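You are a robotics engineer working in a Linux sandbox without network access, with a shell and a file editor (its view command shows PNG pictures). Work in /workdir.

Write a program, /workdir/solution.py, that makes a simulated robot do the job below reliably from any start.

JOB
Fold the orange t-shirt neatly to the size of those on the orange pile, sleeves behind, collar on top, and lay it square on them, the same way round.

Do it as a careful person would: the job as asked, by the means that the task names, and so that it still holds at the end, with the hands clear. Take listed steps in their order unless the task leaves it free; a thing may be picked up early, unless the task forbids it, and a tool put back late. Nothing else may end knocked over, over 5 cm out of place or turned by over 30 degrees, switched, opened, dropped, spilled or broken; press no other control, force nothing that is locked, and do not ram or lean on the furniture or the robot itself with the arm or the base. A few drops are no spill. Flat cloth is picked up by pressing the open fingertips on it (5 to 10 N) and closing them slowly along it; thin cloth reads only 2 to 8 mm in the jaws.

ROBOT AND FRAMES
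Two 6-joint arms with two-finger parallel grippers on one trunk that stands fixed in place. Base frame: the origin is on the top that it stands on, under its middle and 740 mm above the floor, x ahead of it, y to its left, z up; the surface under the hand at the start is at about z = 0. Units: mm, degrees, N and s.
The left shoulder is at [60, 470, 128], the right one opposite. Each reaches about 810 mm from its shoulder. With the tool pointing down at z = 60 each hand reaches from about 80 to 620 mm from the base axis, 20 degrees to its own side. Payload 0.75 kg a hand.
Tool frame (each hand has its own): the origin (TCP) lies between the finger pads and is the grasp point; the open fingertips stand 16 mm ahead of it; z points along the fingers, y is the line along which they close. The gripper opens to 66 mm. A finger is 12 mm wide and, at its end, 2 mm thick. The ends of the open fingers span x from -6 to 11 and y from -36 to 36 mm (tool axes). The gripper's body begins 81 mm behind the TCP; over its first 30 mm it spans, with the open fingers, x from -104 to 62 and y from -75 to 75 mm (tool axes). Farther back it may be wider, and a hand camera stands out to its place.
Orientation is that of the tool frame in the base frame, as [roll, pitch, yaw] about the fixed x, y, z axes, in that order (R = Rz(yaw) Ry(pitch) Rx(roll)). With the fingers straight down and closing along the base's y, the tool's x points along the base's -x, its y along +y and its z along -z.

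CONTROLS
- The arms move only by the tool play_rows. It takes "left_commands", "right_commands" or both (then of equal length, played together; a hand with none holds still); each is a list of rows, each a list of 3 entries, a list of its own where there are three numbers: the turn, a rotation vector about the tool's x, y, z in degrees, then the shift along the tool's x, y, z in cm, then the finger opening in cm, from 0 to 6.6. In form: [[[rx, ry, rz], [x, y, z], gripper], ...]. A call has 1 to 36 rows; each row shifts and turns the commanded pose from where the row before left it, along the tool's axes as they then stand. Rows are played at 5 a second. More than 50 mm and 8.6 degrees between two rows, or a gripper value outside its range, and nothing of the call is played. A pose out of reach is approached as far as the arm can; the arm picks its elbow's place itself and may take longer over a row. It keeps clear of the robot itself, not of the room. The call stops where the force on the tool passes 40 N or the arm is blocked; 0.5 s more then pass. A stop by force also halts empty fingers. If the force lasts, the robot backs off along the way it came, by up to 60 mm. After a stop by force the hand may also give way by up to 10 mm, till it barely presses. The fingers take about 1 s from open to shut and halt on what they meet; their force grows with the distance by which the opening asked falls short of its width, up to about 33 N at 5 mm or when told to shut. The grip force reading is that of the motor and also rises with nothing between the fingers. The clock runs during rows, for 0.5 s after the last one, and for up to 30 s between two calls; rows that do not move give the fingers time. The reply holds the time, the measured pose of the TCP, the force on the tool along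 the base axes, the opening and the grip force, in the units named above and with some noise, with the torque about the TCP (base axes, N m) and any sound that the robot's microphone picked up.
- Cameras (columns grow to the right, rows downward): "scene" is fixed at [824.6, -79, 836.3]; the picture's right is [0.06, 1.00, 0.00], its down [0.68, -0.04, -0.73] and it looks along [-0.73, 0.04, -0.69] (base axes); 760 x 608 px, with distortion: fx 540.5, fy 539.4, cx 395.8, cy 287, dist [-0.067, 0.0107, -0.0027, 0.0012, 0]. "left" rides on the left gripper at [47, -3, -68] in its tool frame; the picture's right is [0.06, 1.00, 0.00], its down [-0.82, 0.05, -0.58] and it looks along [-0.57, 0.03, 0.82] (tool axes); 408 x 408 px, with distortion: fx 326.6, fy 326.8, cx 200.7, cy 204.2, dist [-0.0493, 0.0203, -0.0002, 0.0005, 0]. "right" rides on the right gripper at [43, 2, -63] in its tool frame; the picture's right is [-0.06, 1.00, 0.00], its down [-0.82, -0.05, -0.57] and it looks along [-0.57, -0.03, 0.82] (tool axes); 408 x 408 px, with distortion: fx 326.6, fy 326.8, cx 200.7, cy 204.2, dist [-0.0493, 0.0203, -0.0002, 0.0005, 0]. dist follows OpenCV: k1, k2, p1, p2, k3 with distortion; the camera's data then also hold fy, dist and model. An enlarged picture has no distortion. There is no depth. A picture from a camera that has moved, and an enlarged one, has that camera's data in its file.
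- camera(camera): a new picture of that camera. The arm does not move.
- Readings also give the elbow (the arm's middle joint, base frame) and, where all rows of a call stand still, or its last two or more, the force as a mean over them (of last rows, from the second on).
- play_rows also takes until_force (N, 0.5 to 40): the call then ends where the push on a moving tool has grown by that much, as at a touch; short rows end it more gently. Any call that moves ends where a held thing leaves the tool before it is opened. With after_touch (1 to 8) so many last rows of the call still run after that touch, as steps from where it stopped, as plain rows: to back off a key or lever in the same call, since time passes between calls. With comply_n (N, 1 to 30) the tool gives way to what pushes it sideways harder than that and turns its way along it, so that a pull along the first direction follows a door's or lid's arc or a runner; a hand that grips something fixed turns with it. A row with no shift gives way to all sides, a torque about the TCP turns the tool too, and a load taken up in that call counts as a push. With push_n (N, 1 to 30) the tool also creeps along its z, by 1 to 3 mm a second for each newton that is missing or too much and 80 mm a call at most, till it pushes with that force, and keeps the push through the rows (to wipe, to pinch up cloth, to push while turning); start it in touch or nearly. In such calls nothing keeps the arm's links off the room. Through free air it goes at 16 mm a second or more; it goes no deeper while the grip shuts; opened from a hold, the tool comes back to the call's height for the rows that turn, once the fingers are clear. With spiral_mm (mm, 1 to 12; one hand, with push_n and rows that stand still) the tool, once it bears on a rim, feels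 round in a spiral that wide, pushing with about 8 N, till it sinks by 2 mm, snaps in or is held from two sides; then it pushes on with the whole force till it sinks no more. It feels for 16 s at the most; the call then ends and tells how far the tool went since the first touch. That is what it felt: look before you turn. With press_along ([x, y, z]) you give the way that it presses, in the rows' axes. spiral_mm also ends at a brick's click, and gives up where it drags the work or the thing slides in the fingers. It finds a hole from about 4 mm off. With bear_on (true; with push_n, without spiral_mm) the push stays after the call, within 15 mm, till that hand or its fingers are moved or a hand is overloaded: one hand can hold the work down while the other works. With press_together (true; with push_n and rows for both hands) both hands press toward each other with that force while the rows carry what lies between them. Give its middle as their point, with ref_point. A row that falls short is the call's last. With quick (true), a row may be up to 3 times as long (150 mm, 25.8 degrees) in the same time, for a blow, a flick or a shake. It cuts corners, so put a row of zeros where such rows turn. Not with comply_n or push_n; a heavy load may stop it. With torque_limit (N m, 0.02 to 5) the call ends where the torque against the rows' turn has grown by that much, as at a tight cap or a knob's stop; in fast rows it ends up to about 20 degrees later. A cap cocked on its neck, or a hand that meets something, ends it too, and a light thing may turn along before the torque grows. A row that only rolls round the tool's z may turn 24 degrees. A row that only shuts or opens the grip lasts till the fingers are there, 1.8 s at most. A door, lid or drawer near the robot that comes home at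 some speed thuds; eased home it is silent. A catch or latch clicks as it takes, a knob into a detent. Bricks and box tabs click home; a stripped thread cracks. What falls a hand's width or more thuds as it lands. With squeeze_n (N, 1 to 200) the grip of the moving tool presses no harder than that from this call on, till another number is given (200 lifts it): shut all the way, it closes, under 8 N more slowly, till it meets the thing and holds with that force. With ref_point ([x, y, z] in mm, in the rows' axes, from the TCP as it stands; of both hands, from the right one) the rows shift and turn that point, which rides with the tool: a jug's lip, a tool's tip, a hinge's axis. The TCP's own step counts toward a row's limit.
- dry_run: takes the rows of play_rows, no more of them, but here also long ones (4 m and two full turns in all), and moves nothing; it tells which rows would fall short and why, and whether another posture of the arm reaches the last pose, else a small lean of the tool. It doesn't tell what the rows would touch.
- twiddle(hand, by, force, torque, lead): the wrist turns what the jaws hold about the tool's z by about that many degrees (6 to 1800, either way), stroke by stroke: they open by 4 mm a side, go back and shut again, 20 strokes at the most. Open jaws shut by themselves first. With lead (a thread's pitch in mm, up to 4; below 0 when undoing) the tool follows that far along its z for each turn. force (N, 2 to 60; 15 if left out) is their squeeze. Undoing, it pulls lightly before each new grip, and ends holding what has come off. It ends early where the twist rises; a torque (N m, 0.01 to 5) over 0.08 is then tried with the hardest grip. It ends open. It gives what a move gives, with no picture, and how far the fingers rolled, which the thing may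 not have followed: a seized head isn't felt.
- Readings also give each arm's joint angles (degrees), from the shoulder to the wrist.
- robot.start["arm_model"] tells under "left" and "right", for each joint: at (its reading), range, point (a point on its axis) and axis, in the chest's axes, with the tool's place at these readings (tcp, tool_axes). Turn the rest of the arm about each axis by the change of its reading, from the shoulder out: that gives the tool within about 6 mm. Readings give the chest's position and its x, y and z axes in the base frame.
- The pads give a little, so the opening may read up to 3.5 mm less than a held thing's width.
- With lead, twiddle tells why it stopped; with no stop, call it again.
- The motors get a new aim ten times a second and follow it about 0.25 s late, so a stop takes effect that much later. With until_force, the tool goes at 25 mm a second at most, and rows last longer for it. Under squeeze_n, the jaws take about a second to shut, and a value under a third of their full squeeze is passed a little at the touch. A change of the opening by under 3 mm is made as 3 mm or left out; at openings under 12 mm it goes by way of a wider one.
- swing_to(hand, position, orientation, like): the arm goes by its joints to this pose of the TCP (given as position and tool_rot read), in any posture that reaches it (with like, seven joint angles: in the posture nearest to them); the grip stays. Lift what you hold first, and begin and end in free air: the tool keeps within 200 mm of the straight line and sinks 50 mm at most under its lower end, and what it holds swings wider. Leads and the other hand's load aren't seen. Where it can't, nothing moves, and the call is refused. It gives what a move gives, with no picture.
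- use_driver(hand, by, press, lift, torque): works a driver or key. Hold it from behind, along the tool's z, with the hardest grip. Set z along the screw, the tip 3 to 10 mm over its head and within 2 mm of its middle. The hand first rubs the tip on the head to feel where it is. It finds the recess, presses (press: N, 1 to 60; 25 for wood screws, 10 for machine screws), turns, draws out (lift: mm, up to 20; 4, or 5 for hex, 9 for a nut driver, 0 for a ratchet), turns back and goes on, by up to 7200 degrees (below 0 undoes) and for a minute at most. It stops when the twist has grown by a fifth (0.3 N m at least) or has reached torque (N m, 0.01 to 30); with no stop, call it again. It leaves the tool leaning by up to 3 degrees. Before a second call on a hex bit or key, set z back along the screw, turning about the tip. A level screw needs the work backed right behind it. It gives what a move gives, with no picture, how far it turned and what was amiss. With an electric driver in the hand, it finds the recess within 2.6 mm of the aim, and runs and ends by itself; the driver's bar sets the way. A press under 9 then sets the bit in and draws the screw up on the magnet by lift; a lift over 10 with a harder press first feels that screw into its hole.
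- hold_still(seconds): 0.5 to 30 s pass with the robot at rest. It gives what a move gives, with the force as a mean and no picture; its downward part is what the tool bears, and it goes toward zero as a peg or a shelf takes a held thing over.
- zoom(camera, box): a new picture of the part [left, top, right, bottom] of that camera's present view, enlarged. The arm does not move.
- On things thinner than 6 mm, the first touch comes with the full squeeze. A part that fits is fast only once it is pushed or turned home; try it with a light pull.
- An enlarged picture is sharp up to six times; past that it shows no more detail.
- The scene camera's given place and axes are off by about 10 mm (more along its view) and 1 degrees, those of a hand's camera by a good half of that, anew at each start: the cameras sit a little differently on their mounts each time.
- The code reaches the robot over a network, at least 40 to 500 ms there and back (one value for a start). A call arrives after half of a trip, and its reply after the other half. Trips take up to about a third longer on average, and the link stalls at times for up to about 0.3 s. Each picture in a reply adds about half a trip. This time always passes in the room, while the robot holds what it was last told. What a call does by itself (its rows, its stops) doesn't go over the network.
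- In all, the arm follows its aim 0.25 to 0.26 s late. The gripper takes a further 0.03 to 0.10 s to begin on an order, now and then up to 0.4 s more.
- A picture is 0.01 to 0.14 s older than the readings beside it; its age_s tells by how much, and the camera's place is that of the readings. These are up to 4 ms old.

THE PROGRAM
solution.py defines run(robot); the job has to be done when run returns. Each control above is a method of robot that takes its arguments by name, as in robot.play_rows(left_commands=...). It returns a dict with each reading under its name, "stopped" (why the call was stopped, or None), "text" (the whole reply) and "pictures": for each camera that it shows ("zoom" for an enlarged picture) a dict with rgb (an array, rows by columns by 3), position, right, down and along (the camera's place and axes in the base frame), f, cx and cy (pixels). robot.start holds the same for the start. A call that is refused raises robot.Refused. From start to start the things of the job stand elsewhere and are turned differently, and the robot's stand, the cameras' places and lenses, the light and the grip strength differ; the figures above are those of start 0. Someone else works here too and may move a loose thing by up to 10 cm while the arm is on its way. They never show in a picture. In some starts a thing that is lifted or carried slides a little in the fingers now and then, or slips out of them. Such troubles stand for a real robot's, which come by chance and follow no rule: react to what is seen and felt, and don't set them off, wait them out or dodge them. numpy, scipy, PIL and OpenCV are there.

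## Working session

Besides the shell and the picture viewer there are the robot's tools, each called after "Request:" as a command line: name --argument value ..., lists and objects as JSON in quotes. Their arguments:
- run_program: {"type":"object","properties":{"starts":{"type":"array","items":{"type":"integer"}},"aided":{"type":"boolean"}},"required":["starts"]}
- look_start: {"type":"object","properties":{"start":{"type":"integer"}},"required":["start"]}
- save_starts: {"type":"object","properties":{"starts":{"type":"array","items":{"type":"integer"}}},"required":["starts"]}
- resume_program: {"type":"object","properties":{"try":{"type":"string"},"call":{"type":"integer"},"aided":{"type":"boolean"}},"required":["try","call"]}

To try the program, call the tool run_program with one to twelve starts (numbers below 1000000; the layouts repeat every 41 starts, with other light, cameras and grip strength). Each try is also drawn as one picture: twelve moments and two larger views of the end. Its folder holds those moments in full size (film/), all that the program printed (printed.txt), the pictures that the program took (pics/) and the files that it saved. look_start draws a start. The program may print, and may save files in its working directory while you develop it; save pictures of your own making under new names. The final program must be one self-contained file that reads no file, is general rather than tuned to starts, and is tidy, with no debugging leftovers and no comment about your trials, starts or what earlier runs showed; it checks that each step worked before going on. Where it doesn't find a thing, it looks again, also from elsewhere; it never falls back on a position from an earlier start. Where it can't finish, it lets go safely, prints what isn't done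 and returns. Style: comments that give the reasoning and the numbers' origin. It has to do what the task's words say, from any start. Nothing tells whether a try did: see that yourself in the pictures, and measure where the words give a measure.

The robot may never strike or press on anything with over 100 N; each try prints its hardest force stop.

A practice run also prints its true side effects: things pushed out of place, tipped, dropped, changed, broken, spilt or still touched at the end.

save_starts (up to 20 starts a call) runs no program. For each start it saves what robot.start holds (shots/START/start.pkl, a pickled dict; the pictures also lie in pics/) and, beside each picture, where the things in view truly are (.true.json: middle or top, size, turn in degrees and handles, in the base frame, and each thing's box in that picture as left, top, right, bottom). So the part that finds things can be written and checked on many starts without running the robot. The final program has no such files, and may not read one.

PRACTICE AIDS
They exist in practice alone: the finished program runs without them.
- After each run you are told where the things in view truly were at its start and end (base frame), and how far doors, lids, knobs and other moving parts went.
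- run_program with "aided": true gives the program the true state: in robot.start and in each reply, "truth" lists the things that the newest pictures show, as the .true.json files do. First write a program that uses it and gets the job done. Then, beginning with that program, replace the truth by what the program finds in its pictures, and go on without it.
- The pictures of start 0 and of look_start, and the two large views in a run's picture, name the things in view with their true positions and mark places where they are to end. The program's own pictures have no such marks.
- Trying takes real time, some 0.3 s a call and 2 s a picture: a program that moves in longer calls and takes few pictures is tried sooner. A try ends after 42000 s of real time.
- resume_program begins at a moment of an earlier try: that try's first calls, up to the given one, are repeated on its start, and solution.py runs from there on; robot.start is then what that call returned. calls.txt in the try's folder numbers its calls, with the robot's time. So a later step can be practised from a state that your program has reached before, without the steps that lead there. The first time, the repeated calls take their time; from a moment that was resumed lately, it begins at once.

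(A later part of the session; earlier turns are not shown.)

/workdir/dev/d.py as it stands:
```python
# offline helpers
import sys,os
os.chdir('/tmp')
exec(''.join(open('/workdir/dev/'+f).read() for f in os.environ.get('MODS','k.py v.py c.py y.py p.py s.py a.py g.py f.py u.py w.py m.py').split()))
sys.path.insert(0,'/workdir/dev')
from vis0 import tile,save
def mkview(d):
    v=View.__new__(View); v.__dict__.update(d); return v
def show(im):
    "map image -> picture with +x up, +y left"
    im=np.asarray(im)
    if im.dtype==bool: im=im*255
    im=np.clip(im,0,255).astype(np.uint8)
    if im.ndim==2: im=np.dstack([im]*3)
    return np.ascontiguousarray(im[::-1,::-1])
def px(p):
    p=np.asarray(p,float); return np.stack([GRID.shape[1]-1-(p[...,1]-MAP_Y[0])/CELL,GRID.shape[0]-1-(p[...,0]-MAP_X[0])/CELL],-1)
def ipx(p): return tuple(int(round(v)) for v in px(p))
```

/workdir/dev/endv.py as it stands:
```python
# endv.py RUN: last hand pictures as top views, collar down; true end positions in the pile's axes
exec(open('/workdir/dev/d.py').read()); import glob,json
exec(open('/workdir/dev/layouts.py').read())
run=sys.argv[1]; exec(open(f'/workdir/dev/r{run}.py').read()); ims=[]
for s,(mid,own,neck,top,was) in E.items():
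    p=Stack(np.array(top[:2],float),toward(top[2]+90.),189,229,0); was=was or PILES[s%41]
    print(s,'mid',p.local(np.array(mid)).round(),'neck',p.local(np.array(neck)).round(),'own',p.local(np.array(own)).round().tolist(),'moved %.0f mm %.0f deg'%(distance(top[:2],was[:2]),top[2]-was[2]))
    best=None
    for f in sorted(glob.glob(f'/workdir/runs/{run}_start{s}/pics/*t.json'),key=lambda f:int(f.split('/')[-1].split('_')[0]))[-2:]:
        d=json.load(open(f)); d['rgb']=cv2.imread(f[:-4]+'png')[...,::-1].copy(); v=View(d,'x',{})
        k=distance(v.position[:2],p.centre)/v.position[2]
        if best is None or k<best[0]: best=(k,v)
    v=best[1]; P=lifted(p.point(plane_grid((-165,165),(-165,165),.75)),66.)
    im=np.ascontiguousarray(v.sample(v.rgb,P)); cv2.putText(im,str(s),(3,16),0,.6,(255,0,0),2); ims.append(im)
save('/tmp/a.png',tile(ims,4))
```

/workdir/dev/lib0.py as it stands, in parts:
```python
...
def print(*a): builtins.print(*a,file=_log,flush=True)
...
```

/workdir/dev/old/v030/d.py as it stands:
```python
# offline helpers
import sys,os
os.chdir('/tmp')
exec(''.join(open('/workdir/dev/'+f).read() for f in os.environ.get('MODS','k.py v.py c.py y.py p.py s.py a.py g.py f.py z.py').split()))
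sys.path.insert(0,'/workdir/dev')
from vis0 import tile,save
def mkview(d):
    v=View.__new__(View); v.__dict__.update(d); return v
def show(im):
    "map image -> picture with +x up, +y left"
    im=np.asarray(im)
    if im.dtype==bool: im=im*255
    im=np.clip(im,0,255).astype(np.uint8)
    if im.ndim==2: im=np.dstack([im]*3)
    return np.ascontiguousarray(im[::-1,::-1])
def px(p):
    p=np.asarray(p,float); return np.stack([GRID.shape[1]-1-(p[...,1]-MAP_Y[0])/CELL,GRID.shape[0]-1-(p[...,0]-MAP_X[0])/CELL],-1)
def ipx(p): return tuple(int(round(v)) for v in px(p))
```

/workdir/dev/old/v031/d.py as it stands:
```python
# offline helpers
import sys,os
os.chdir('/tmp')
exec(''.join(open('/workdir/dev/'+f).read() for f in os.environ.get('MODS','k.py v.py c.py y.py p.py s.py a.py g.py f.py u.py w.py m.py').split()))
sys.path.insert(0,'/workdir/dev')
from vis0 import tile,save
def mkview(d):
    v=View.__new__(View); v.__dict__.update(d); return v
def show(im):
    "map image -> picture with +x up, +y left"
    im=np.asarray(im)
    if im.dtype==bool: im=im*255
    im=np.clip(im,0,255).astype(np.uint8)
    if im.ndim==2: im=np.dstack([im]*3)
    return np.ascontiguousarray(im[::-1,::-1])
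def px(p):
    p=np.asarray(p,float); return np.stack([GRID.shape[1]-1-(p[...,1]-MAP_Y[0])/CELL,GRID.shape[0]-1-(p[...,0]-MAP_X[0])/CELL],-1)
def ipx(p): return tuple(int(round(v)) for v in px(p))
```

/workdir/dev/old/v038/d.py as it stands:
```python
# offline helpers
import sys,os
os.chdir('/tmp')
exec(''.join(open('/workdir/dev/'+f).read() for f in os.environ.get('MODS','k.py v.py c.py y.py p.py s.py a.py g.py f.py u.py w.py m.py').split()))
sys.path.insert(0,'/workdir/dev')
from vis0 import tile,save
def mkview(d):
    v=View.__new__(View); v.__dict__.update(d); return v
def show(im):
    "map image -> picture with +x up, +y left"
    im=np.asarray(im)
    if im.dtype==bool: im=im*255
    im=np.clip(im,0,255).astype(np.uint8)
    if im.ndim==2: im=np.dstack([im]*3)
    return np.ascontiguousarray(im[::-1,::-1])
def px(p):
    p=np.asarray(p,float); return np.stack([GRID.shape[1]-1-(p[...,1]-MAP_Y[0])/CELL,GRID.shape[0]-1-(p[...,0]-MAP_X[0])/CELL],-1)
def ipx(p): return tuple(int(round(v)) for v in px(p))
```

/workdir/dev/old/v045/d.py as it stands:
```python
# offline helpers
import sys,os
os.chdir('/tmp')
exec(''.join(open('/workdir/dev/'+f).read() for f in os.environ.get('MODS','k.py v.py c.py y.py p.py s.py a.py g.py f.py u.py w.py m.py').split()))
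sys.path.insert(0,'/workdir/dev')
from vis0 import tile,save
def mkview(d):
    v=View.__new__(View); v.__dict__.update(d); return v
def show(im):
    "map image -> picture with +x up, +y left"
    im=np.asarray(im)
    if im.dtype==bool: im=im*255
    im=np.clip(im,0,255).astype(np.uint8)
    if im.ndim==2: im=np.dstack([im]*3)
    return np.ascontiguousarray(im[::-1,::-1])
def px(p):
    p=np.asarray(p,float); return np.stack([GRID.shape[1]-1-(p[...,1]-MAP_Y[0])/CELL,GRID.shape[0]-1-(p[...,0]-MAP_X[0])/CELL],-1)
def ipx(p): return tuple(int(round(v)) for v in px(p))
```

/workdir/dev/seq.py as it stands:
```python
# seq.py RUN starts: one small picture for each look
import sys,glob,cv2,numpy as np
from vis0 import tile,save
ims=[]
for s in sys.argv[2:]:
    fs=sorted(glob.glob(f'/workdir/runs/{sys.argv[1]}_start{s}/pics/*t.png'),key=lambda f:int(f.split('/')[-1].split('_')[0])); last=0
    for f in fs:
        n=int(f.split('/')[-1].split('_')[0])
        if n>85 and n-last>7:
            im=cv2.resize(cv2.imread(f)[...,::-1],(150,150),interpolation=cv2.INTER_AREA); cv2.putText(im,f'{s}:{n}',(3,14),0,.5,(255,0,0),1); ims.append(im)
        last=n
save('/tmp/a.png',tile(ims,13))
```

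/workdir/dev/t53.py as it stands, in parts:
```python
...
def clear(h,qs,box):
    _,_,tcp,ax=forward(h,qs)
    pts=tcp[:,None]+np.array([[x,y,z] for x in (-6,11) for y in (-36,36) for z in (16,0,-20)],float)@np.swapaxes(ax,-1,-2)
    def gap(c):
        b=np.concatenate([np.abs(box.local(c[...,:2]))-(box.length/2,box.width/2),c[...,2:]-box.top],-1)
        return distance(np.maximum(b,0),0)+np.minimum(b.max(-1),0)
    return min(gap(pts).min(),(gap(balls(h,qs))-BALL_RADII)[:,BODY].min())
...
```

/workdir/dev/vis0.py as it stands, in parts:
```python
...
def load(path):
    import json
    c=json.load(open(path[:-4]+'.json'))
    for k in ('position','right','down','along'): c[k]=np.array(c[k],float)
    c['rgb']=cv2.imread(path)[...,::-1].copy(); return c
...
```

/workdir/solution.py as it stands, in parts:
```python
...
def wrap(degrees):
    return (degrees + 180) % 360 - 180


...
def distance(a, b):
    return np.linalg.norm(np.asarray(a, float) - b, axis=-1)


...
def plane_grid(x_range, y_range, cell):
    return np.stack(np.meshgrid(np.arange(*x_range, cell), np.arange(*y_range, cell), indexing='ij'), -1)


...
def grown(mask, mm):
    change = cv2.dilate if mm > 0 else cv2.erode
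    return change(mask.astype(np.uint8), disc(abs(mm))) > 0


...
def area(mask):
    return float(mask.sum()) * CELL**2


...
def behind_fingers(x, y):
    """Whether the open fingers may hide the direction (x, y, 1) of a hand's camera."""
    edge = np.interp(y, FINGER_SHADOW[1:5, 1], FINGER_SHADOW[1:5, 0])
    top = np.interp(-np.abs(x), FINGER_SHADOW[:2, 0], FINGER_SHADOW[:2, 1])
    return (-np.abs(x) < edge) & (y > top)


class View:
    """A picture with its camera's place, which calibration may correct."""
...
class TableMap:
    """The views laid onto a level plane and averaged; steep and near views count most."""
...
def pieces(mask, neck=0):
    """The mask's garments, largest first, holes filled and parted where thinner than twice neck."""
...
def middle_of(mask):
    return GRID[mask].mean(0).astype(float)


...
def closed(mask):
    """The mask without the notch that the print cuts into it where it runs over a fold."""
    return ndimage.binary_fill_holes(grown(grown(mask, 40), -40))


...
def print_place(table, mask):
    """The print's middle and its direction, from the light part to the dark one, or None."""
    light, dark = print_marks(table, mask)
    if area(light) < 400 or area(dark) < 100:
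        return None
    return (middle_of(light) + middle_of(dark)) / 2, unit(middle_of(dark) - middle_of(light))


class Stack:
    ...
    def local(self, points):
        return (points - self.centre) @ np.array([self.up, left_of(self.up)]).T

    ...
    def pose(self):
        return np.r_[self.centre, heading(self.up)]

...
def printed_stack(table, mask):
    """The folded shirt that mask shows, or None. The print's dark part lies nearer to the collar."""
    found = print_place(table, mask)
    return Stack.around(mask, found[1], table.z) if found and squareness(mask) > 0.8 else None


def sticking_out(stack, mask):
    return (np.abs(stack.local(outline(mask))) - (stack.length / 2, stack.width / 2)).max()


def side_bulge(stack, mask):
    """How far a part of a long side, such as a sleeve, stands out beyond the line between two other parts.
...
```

```bash
cd /workdir/dev; cat > r053.py <<'EOF'
E={283:([344,339],[[256,333],[289,367],[299,396],[336,261]],[238,330],[335,343,86],[332,338,87]),
284:([167,-260],[[265,-270],[213,-333],[162,-331],[215,-281]],[254,-325],[187,-259,-121],[177,-272,-119]),
285:([206,-192],[[257,-111],[288,-217],[235,-248],[185,-122]],[306,-164],[220,-190,-72],[222,-189,-73]),
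286:([362,369],[[284,336],[297,368],[316,411],[358,307]],[263,339],[354,370,100],[349,374,105]),
287:([101,-218],[[138,-135],[213,-243],[158,-241],[66,-139]],[183,-144],[109,-204,-49],[106,-209,-59]),
288:([350,390],[[256,371],[284,456],[327,470],[353,322]],[251,383],[337,389,84],[314,391,84]),
289:([338,344],[[256,365],[311,430],[352,405],[296,298]],[249,392],[327,346,63],[310,346,61]),
290:([323,363],[[224,354],[300,408],[313,426],[280,320]],[229,418],[315,365,64],[304,364,63]),
291:([414,348],[[330,313],[338,370],[402,382],[391,288]],[307,339],[402,342,90],[396,337,90]),
292:([232,232],[[164,215],[160,249],[204,263],[217,168]],[124,215],[220,240,91],[225,249,93]),
293:([149,-261],[[248,-253],[180,-348],[170,-332],[189,-187]],[256,-284],[165,-258,-107],[161,-274,-107]),
314:([197,-255],[[264,-244],[264,-325],[205,-319],[228,-178]],[305,-262],[208,-249,-85],[215,-248,-78])}
EOF
python endv.py 053; for s in $(seq 283 293) 314; do echo "== $s $(cat ../runs/053_start$s/printed.txt | tail -3)"; done; grep -v "s play_rows$\|s camera$" ../runs/053_start285/calls.txt | head -20
```

```text
283 mid [-9.  3.] neck [96. 20.] own [[78.0, 15.0], [48.0, -21.0], [40.0, -50.0], [-7.0, 82.0]] moved 6 mm -1 deg
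284 mid [-17. -11.] neck [ 91. -22.] own [[73.0, 31.0], [60.0, -50.0], [16.0, -75.0], [35.0, -4.0]] moved 16 mm -2 deg
285 mid [-14.   2.] neck [90. -2.] own [[60.0, 64.0], [56.0, -47.0], [-4.0, -60.0], [-12.0, 75.0]] moved 2 mm 1 deg
286 mid [-8.  2.] neck [95. 15.] own [[75.0, 21.0], [56.0, -8.0], [30.0, -47.0], [7.0, 63.0]] moved 6 mm -5 deg
287 mid [-15.  -5.] neck [95. -3.] own [[67.0, 33.0], [53.0, -98.0], [13.0, -60.0], [10.0, 77.0]] moved 6 mm 10 deg
288 mid [-13.  -2.] neck [85. 15.] own [[79.0, 26.0], [60.0, -61.0], [18.0, -80.0], [-23.0, 65.0]] moved 23 mm 0 deg
289 mid [-11.  -3.] neck [90. -6.] own [[72.0, 15.0], [52.0, -68.0], [5.0, -64.0], [6.0, 57.0]] moved 17 mm 2 deg
290 mid [-8. -2.] neck [101. -10.] own [[77.0, 50.0], [32.0, -32.0], [29.0, -54.0], [12.0, 56.0]] moved 11 mm 1 deg
291 mid [-12.  -6.] neck [95.  3.] own [[72.0, 29.0], [64.0, -28.0], [0.0, -40.0], [11.0, 54.0]] moved 8 mm 0 deg
292 mid [-12.   8.] neck [96. 23.] own [[56.0, 24.0], [60.0, -10.0], [16.0, -23.0], [4.0, 72.0]] moved 10 mm -2 deg
293 mid [-14.  -8.] neck [95.  2.] own [[78.0, 29.0], [41.0, -82.0], [26.0, -69.0], [2.0, 75.0]] moved 16 mm 0 deg
314 mid [-11.  -5.] neck [ 95. -21.] own [[56.0, 0.0], [49.0, -81.0], [-9.0, -69.0], [26.0, 69.0]] moved 7 mm -7 deg
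== 283 
== 284 
== 285 
== 286 
== 287 
== 288 
== 289 
== 290 
== 291 
== 292 
== 293 
== 314 
```

View /tmp/a.png

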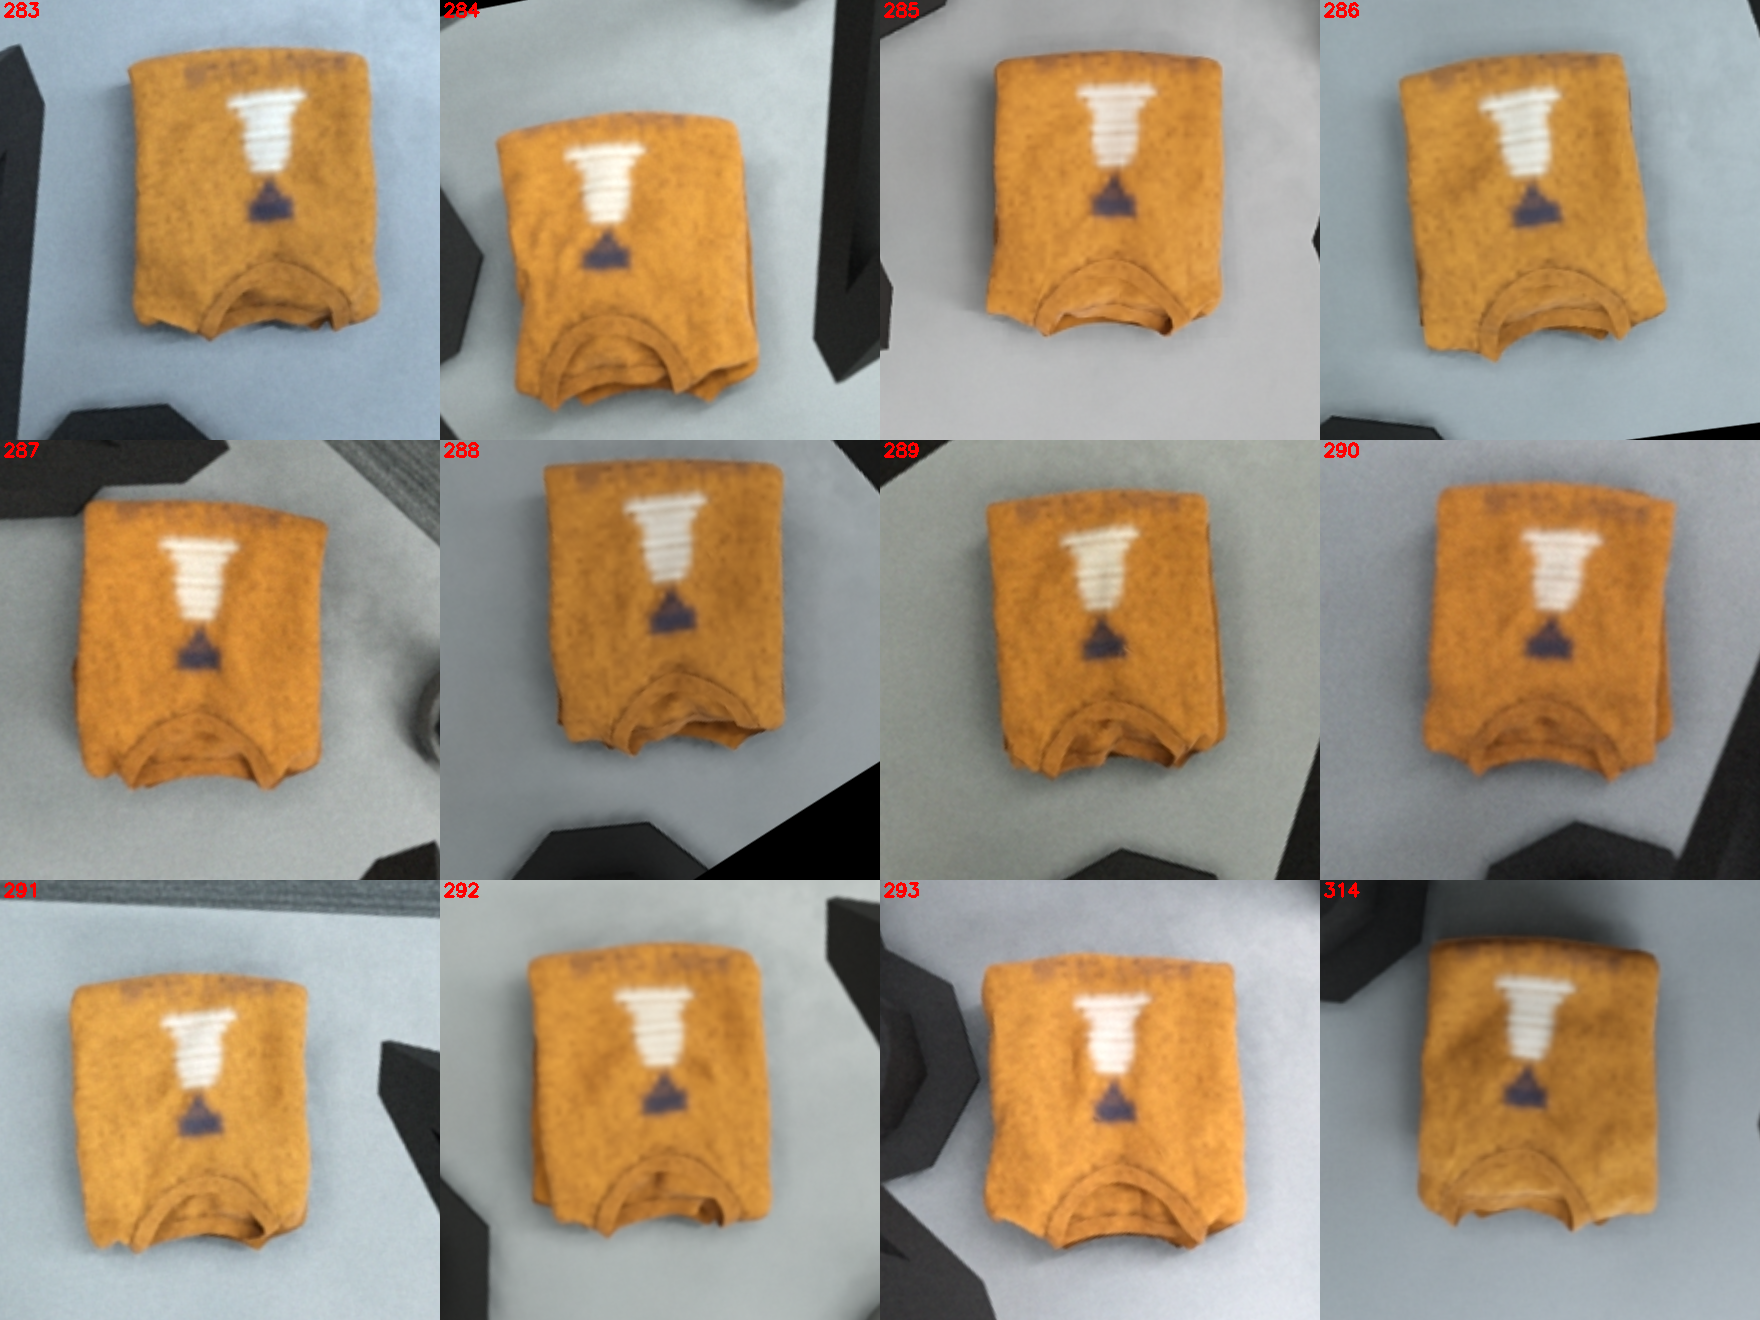

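```bash
cd /workdir/dev; cat > t66.py <<'EOF'
exec(open('/workdir/dev/d.py').read()); import glob,json
exec(open('/workdir/dev/r053.py').read())
for s in E:
    best=None
    for f in sorted(glob.glob(f'/workdir/runs/053_start{s}/pics/*t.json'),key=lambda f:int(f.split('/')[-1].split('_')[0]))[-2:]:
        d=json.load(open(f)); d['rgb']=cv2.imread(f[:-4]+'png')[...,::-1].copy(); v=View(d,'x',{})
        k=distance(v.position[:2],np.array(E[s][0]))/v.position[2]
        if best is None or k<best[0]: best=(k,v)
    v=best[1]; v.unhidden=lambda:np.ones((408,408),np.uint8); T=TableMap([v],62.); m=closed(pieces(T.orange)[0]); st=printed_stack(T,m)
    print(s,'%.0f x %.0f sticks %.0f bulge %.0f print off %.0f turn %.0f'%(st.width,st.length,sticking_out(st,m),side_bulge(st,m),st.local(print_place(T,m)[0])[1],wrap(st.pose[2]-90-E[s][3][2])))
EOF
python t66.py; ls ../runs/053_start285 ../runs/053_start285/film; python seq.py 053 285 284; cmp ../solution.py ../runs/053_start285/solution.py && echo tested-file; grep -n "open(\|pickle\|truth\|#D\|print(" ../solution.py
```

```text
283 178 x 214 sticks 4 bulge 4 print off 11 turn 1
284 178 x 220 sticks 6 bulge 4 print off -16 turn 5
285 170 x 213 sticks 5 bulge 4 print off 5 turn -1
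286 172 x 223 sticks 10 bulge 4 print off 6 turn 7
287 182 x 217 sticks 4 bulge 6 print off -1 turn -2
288 174 x 220 sticks 3 bulge 5 print off 3 turn 2
289 167 x 212 sticks 2 bulge 2 print off -1 turn 5
290 177 x 220 sticks 5 bulge 3 print off 3 turn -1
291 172 x 206 sticks 5 bulge 4 print off 8 turn 3
292 175 x 216 sticks 2 bulge 4 print off 9 turn 2
293 187 x 222 sticks 7 bulge 4 print off -1 turn 2
314 175 x 217 sticks 3 bulge 4 print off -7 turn -1
../runs/053_start285:
calls.txt
film
film.png
pics
printed.txt
solution.py

../runs/053_start285/film:
00_0s.png
01_38s.png
02_80s.png
03_127s.png
04_184s.png
05_263s.png
06_411s.png
07_572s.png
08_749s.png
09_877s.png
10_1029s.png
11_1184s.png
tested-file
2498:                    print('The shirt is on the pile, but may not be quite neat.')
2515:            print('Not done:', reason)
```

View /tmp/a.png

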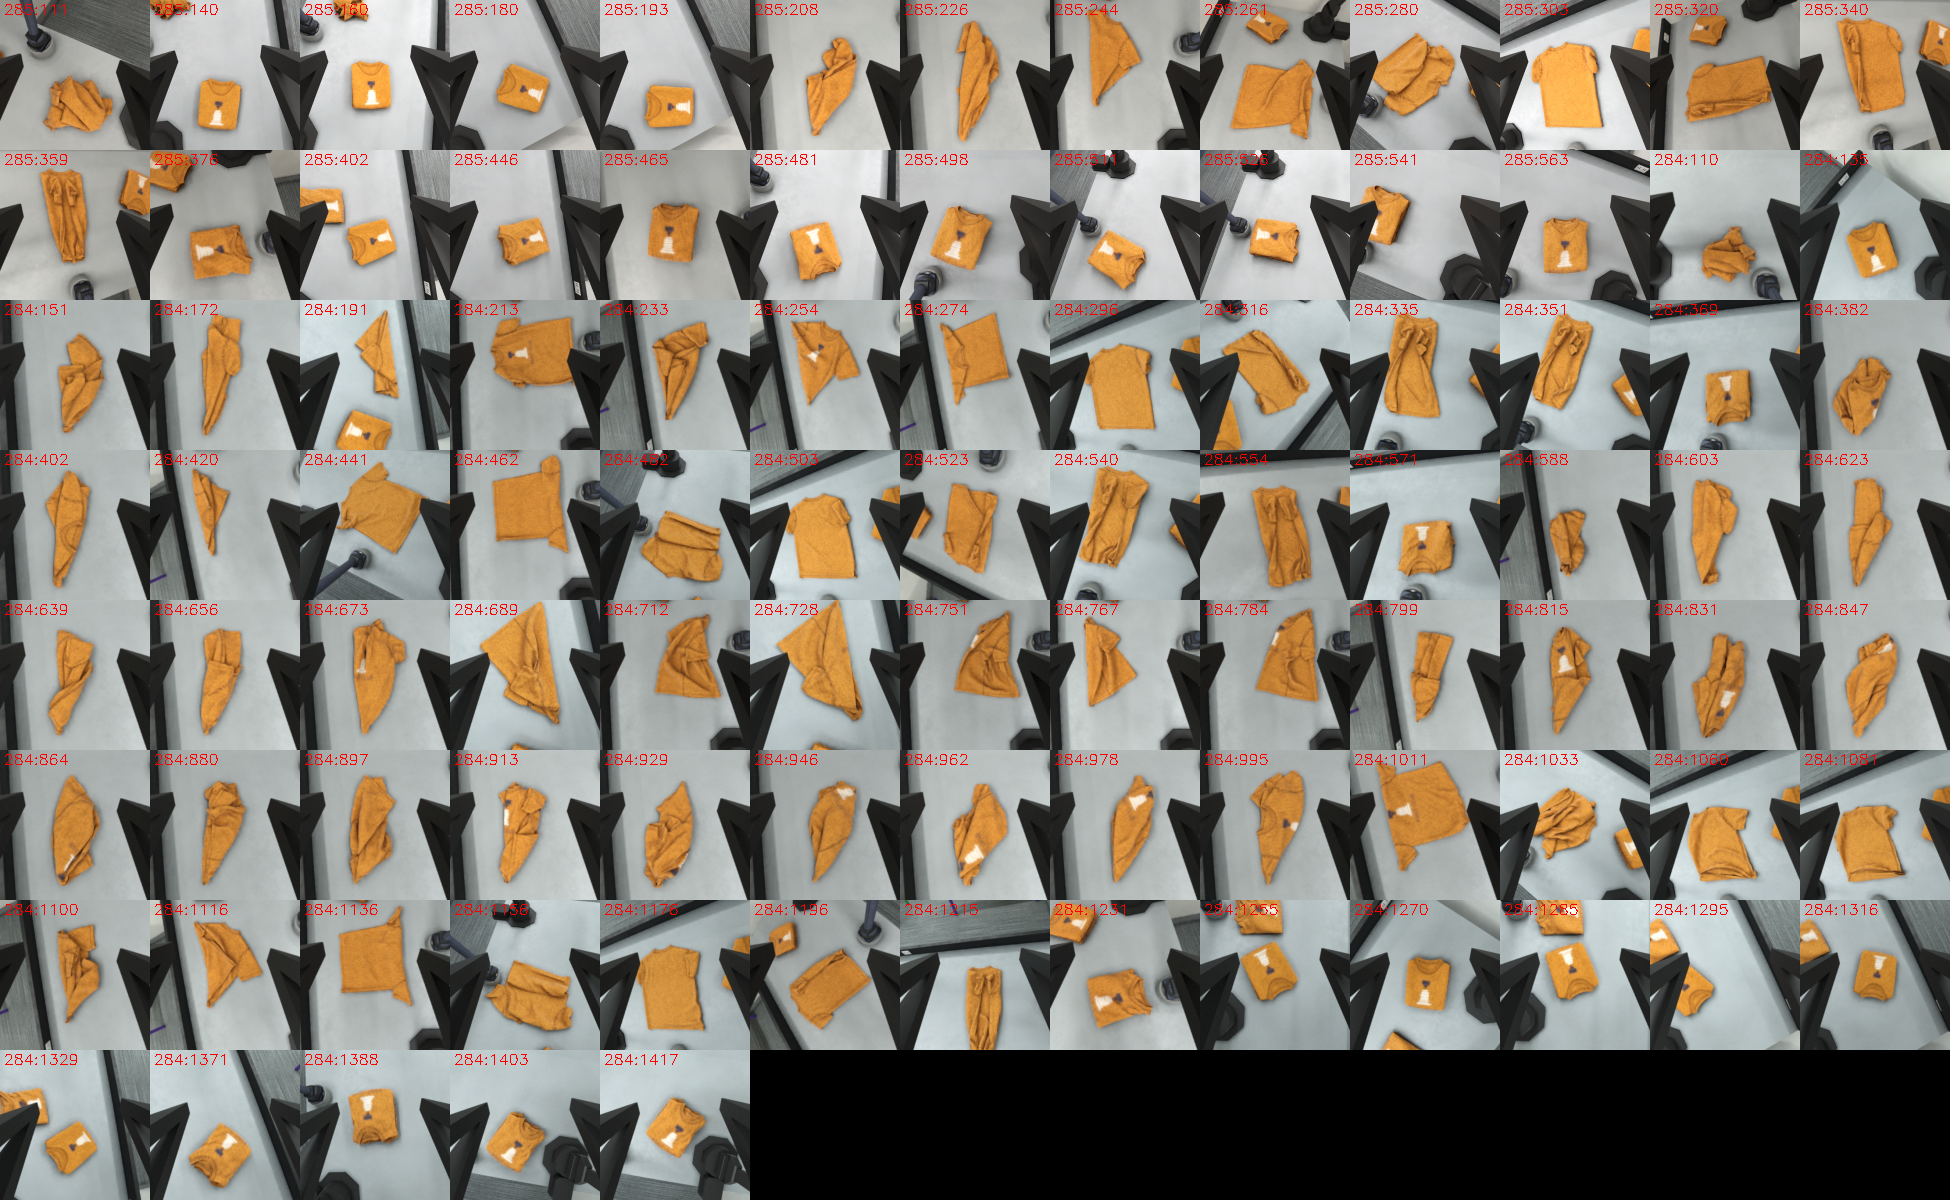

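```bash
cd /workdir/dev; cat > t67.py <<'EOF'
exec(open('/workdir/dev/d.py').read()); import glob,json
exec(open('/workdir/dev/r053.py').read())
def load(f):
    d=json.load(open(f)); d['rgb']=cv2.imread(f[:-4]+'png')[...,::-1].copy(); v=View(d,'x',{})
    x,y=np.moveaxis((plane_grid((0,408),(0,408),1)-v.middle)/v.focal,-1,0); clear=np.uint8(~behind_fingers(x/1.12,y).T); v.unhidden=lambda:clear.copy(); v.hand=f.split('_')[-1]; return v
def size(v,z,c):
    T=TableMap([v],z)
    for m in pieces(T.orange,35):
        if distance(middle_of(m),c)<70 and area(grown(m,3)&~T.known)<10 and (st:=printed_stack(T,closed(m))): return np.array([st.width,st.length])
for s in E:
    fs=sorted(glob.glob(f'/workdir/runs/053_start{s}/pics/*t.json'),key=lambda f:int(f.split('/')[-1].split('_')[0])); c=np.array(E[s][0])
    v=min(map(load,fs[-2:]),key=lambda v:distance(v.position[:2],c)/v.position[2]); e=size(v,62.,c)
    early=sorted([w for w in map(load,fs[:34]) if w.hand==v.hand],key=lambda w:distance(w.position,v.position)+200*np.abs(w.axes-v.axes).max())
    p=next((x for w in early if (x:=size(w,32.,c)) is not None),None)
    print(s,'end',e if e is None else e.round(),'pile',p if p is None else p.round(),'diff',None if e is None or p is None else (e-p).round())
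EOF
python t67.py; cmp ../solution.py old/v050/solution.py && echo final-ok
```

```text
283 end [178. 214.] pile [178. 217.] diff [-0. -3.]
284 end [178. 220.] pile [179. 216.] diff [-1.  4.]
285 end [170. 213.] pile [176. 219.] diff [-6. -6.]
286 end [172. 223.] pile [181. 223.] diff [-9. -0.]
287 end None pile [178. 218.] diff None
288 end [174. 220.] pile [176. 217.] diff [-3.  3.]
289 end [167. 212.] pile [177. 219.] diff [-10.  -7.]
290 end [177. 220.] pile [178. 222.] diff [-1. -2.]
291 end [172. 206.] pile [171. 209.] diff [ 1. -3.]
292 end [175. 216.] pile [175. 216.] diff [0. 0.]
293 end [187. 222.] pile [179. 212.] diff [ 8. 10.]
314 end [175. 217.] pile [176. 218.] diff [-2. -1.]
final-ok
```

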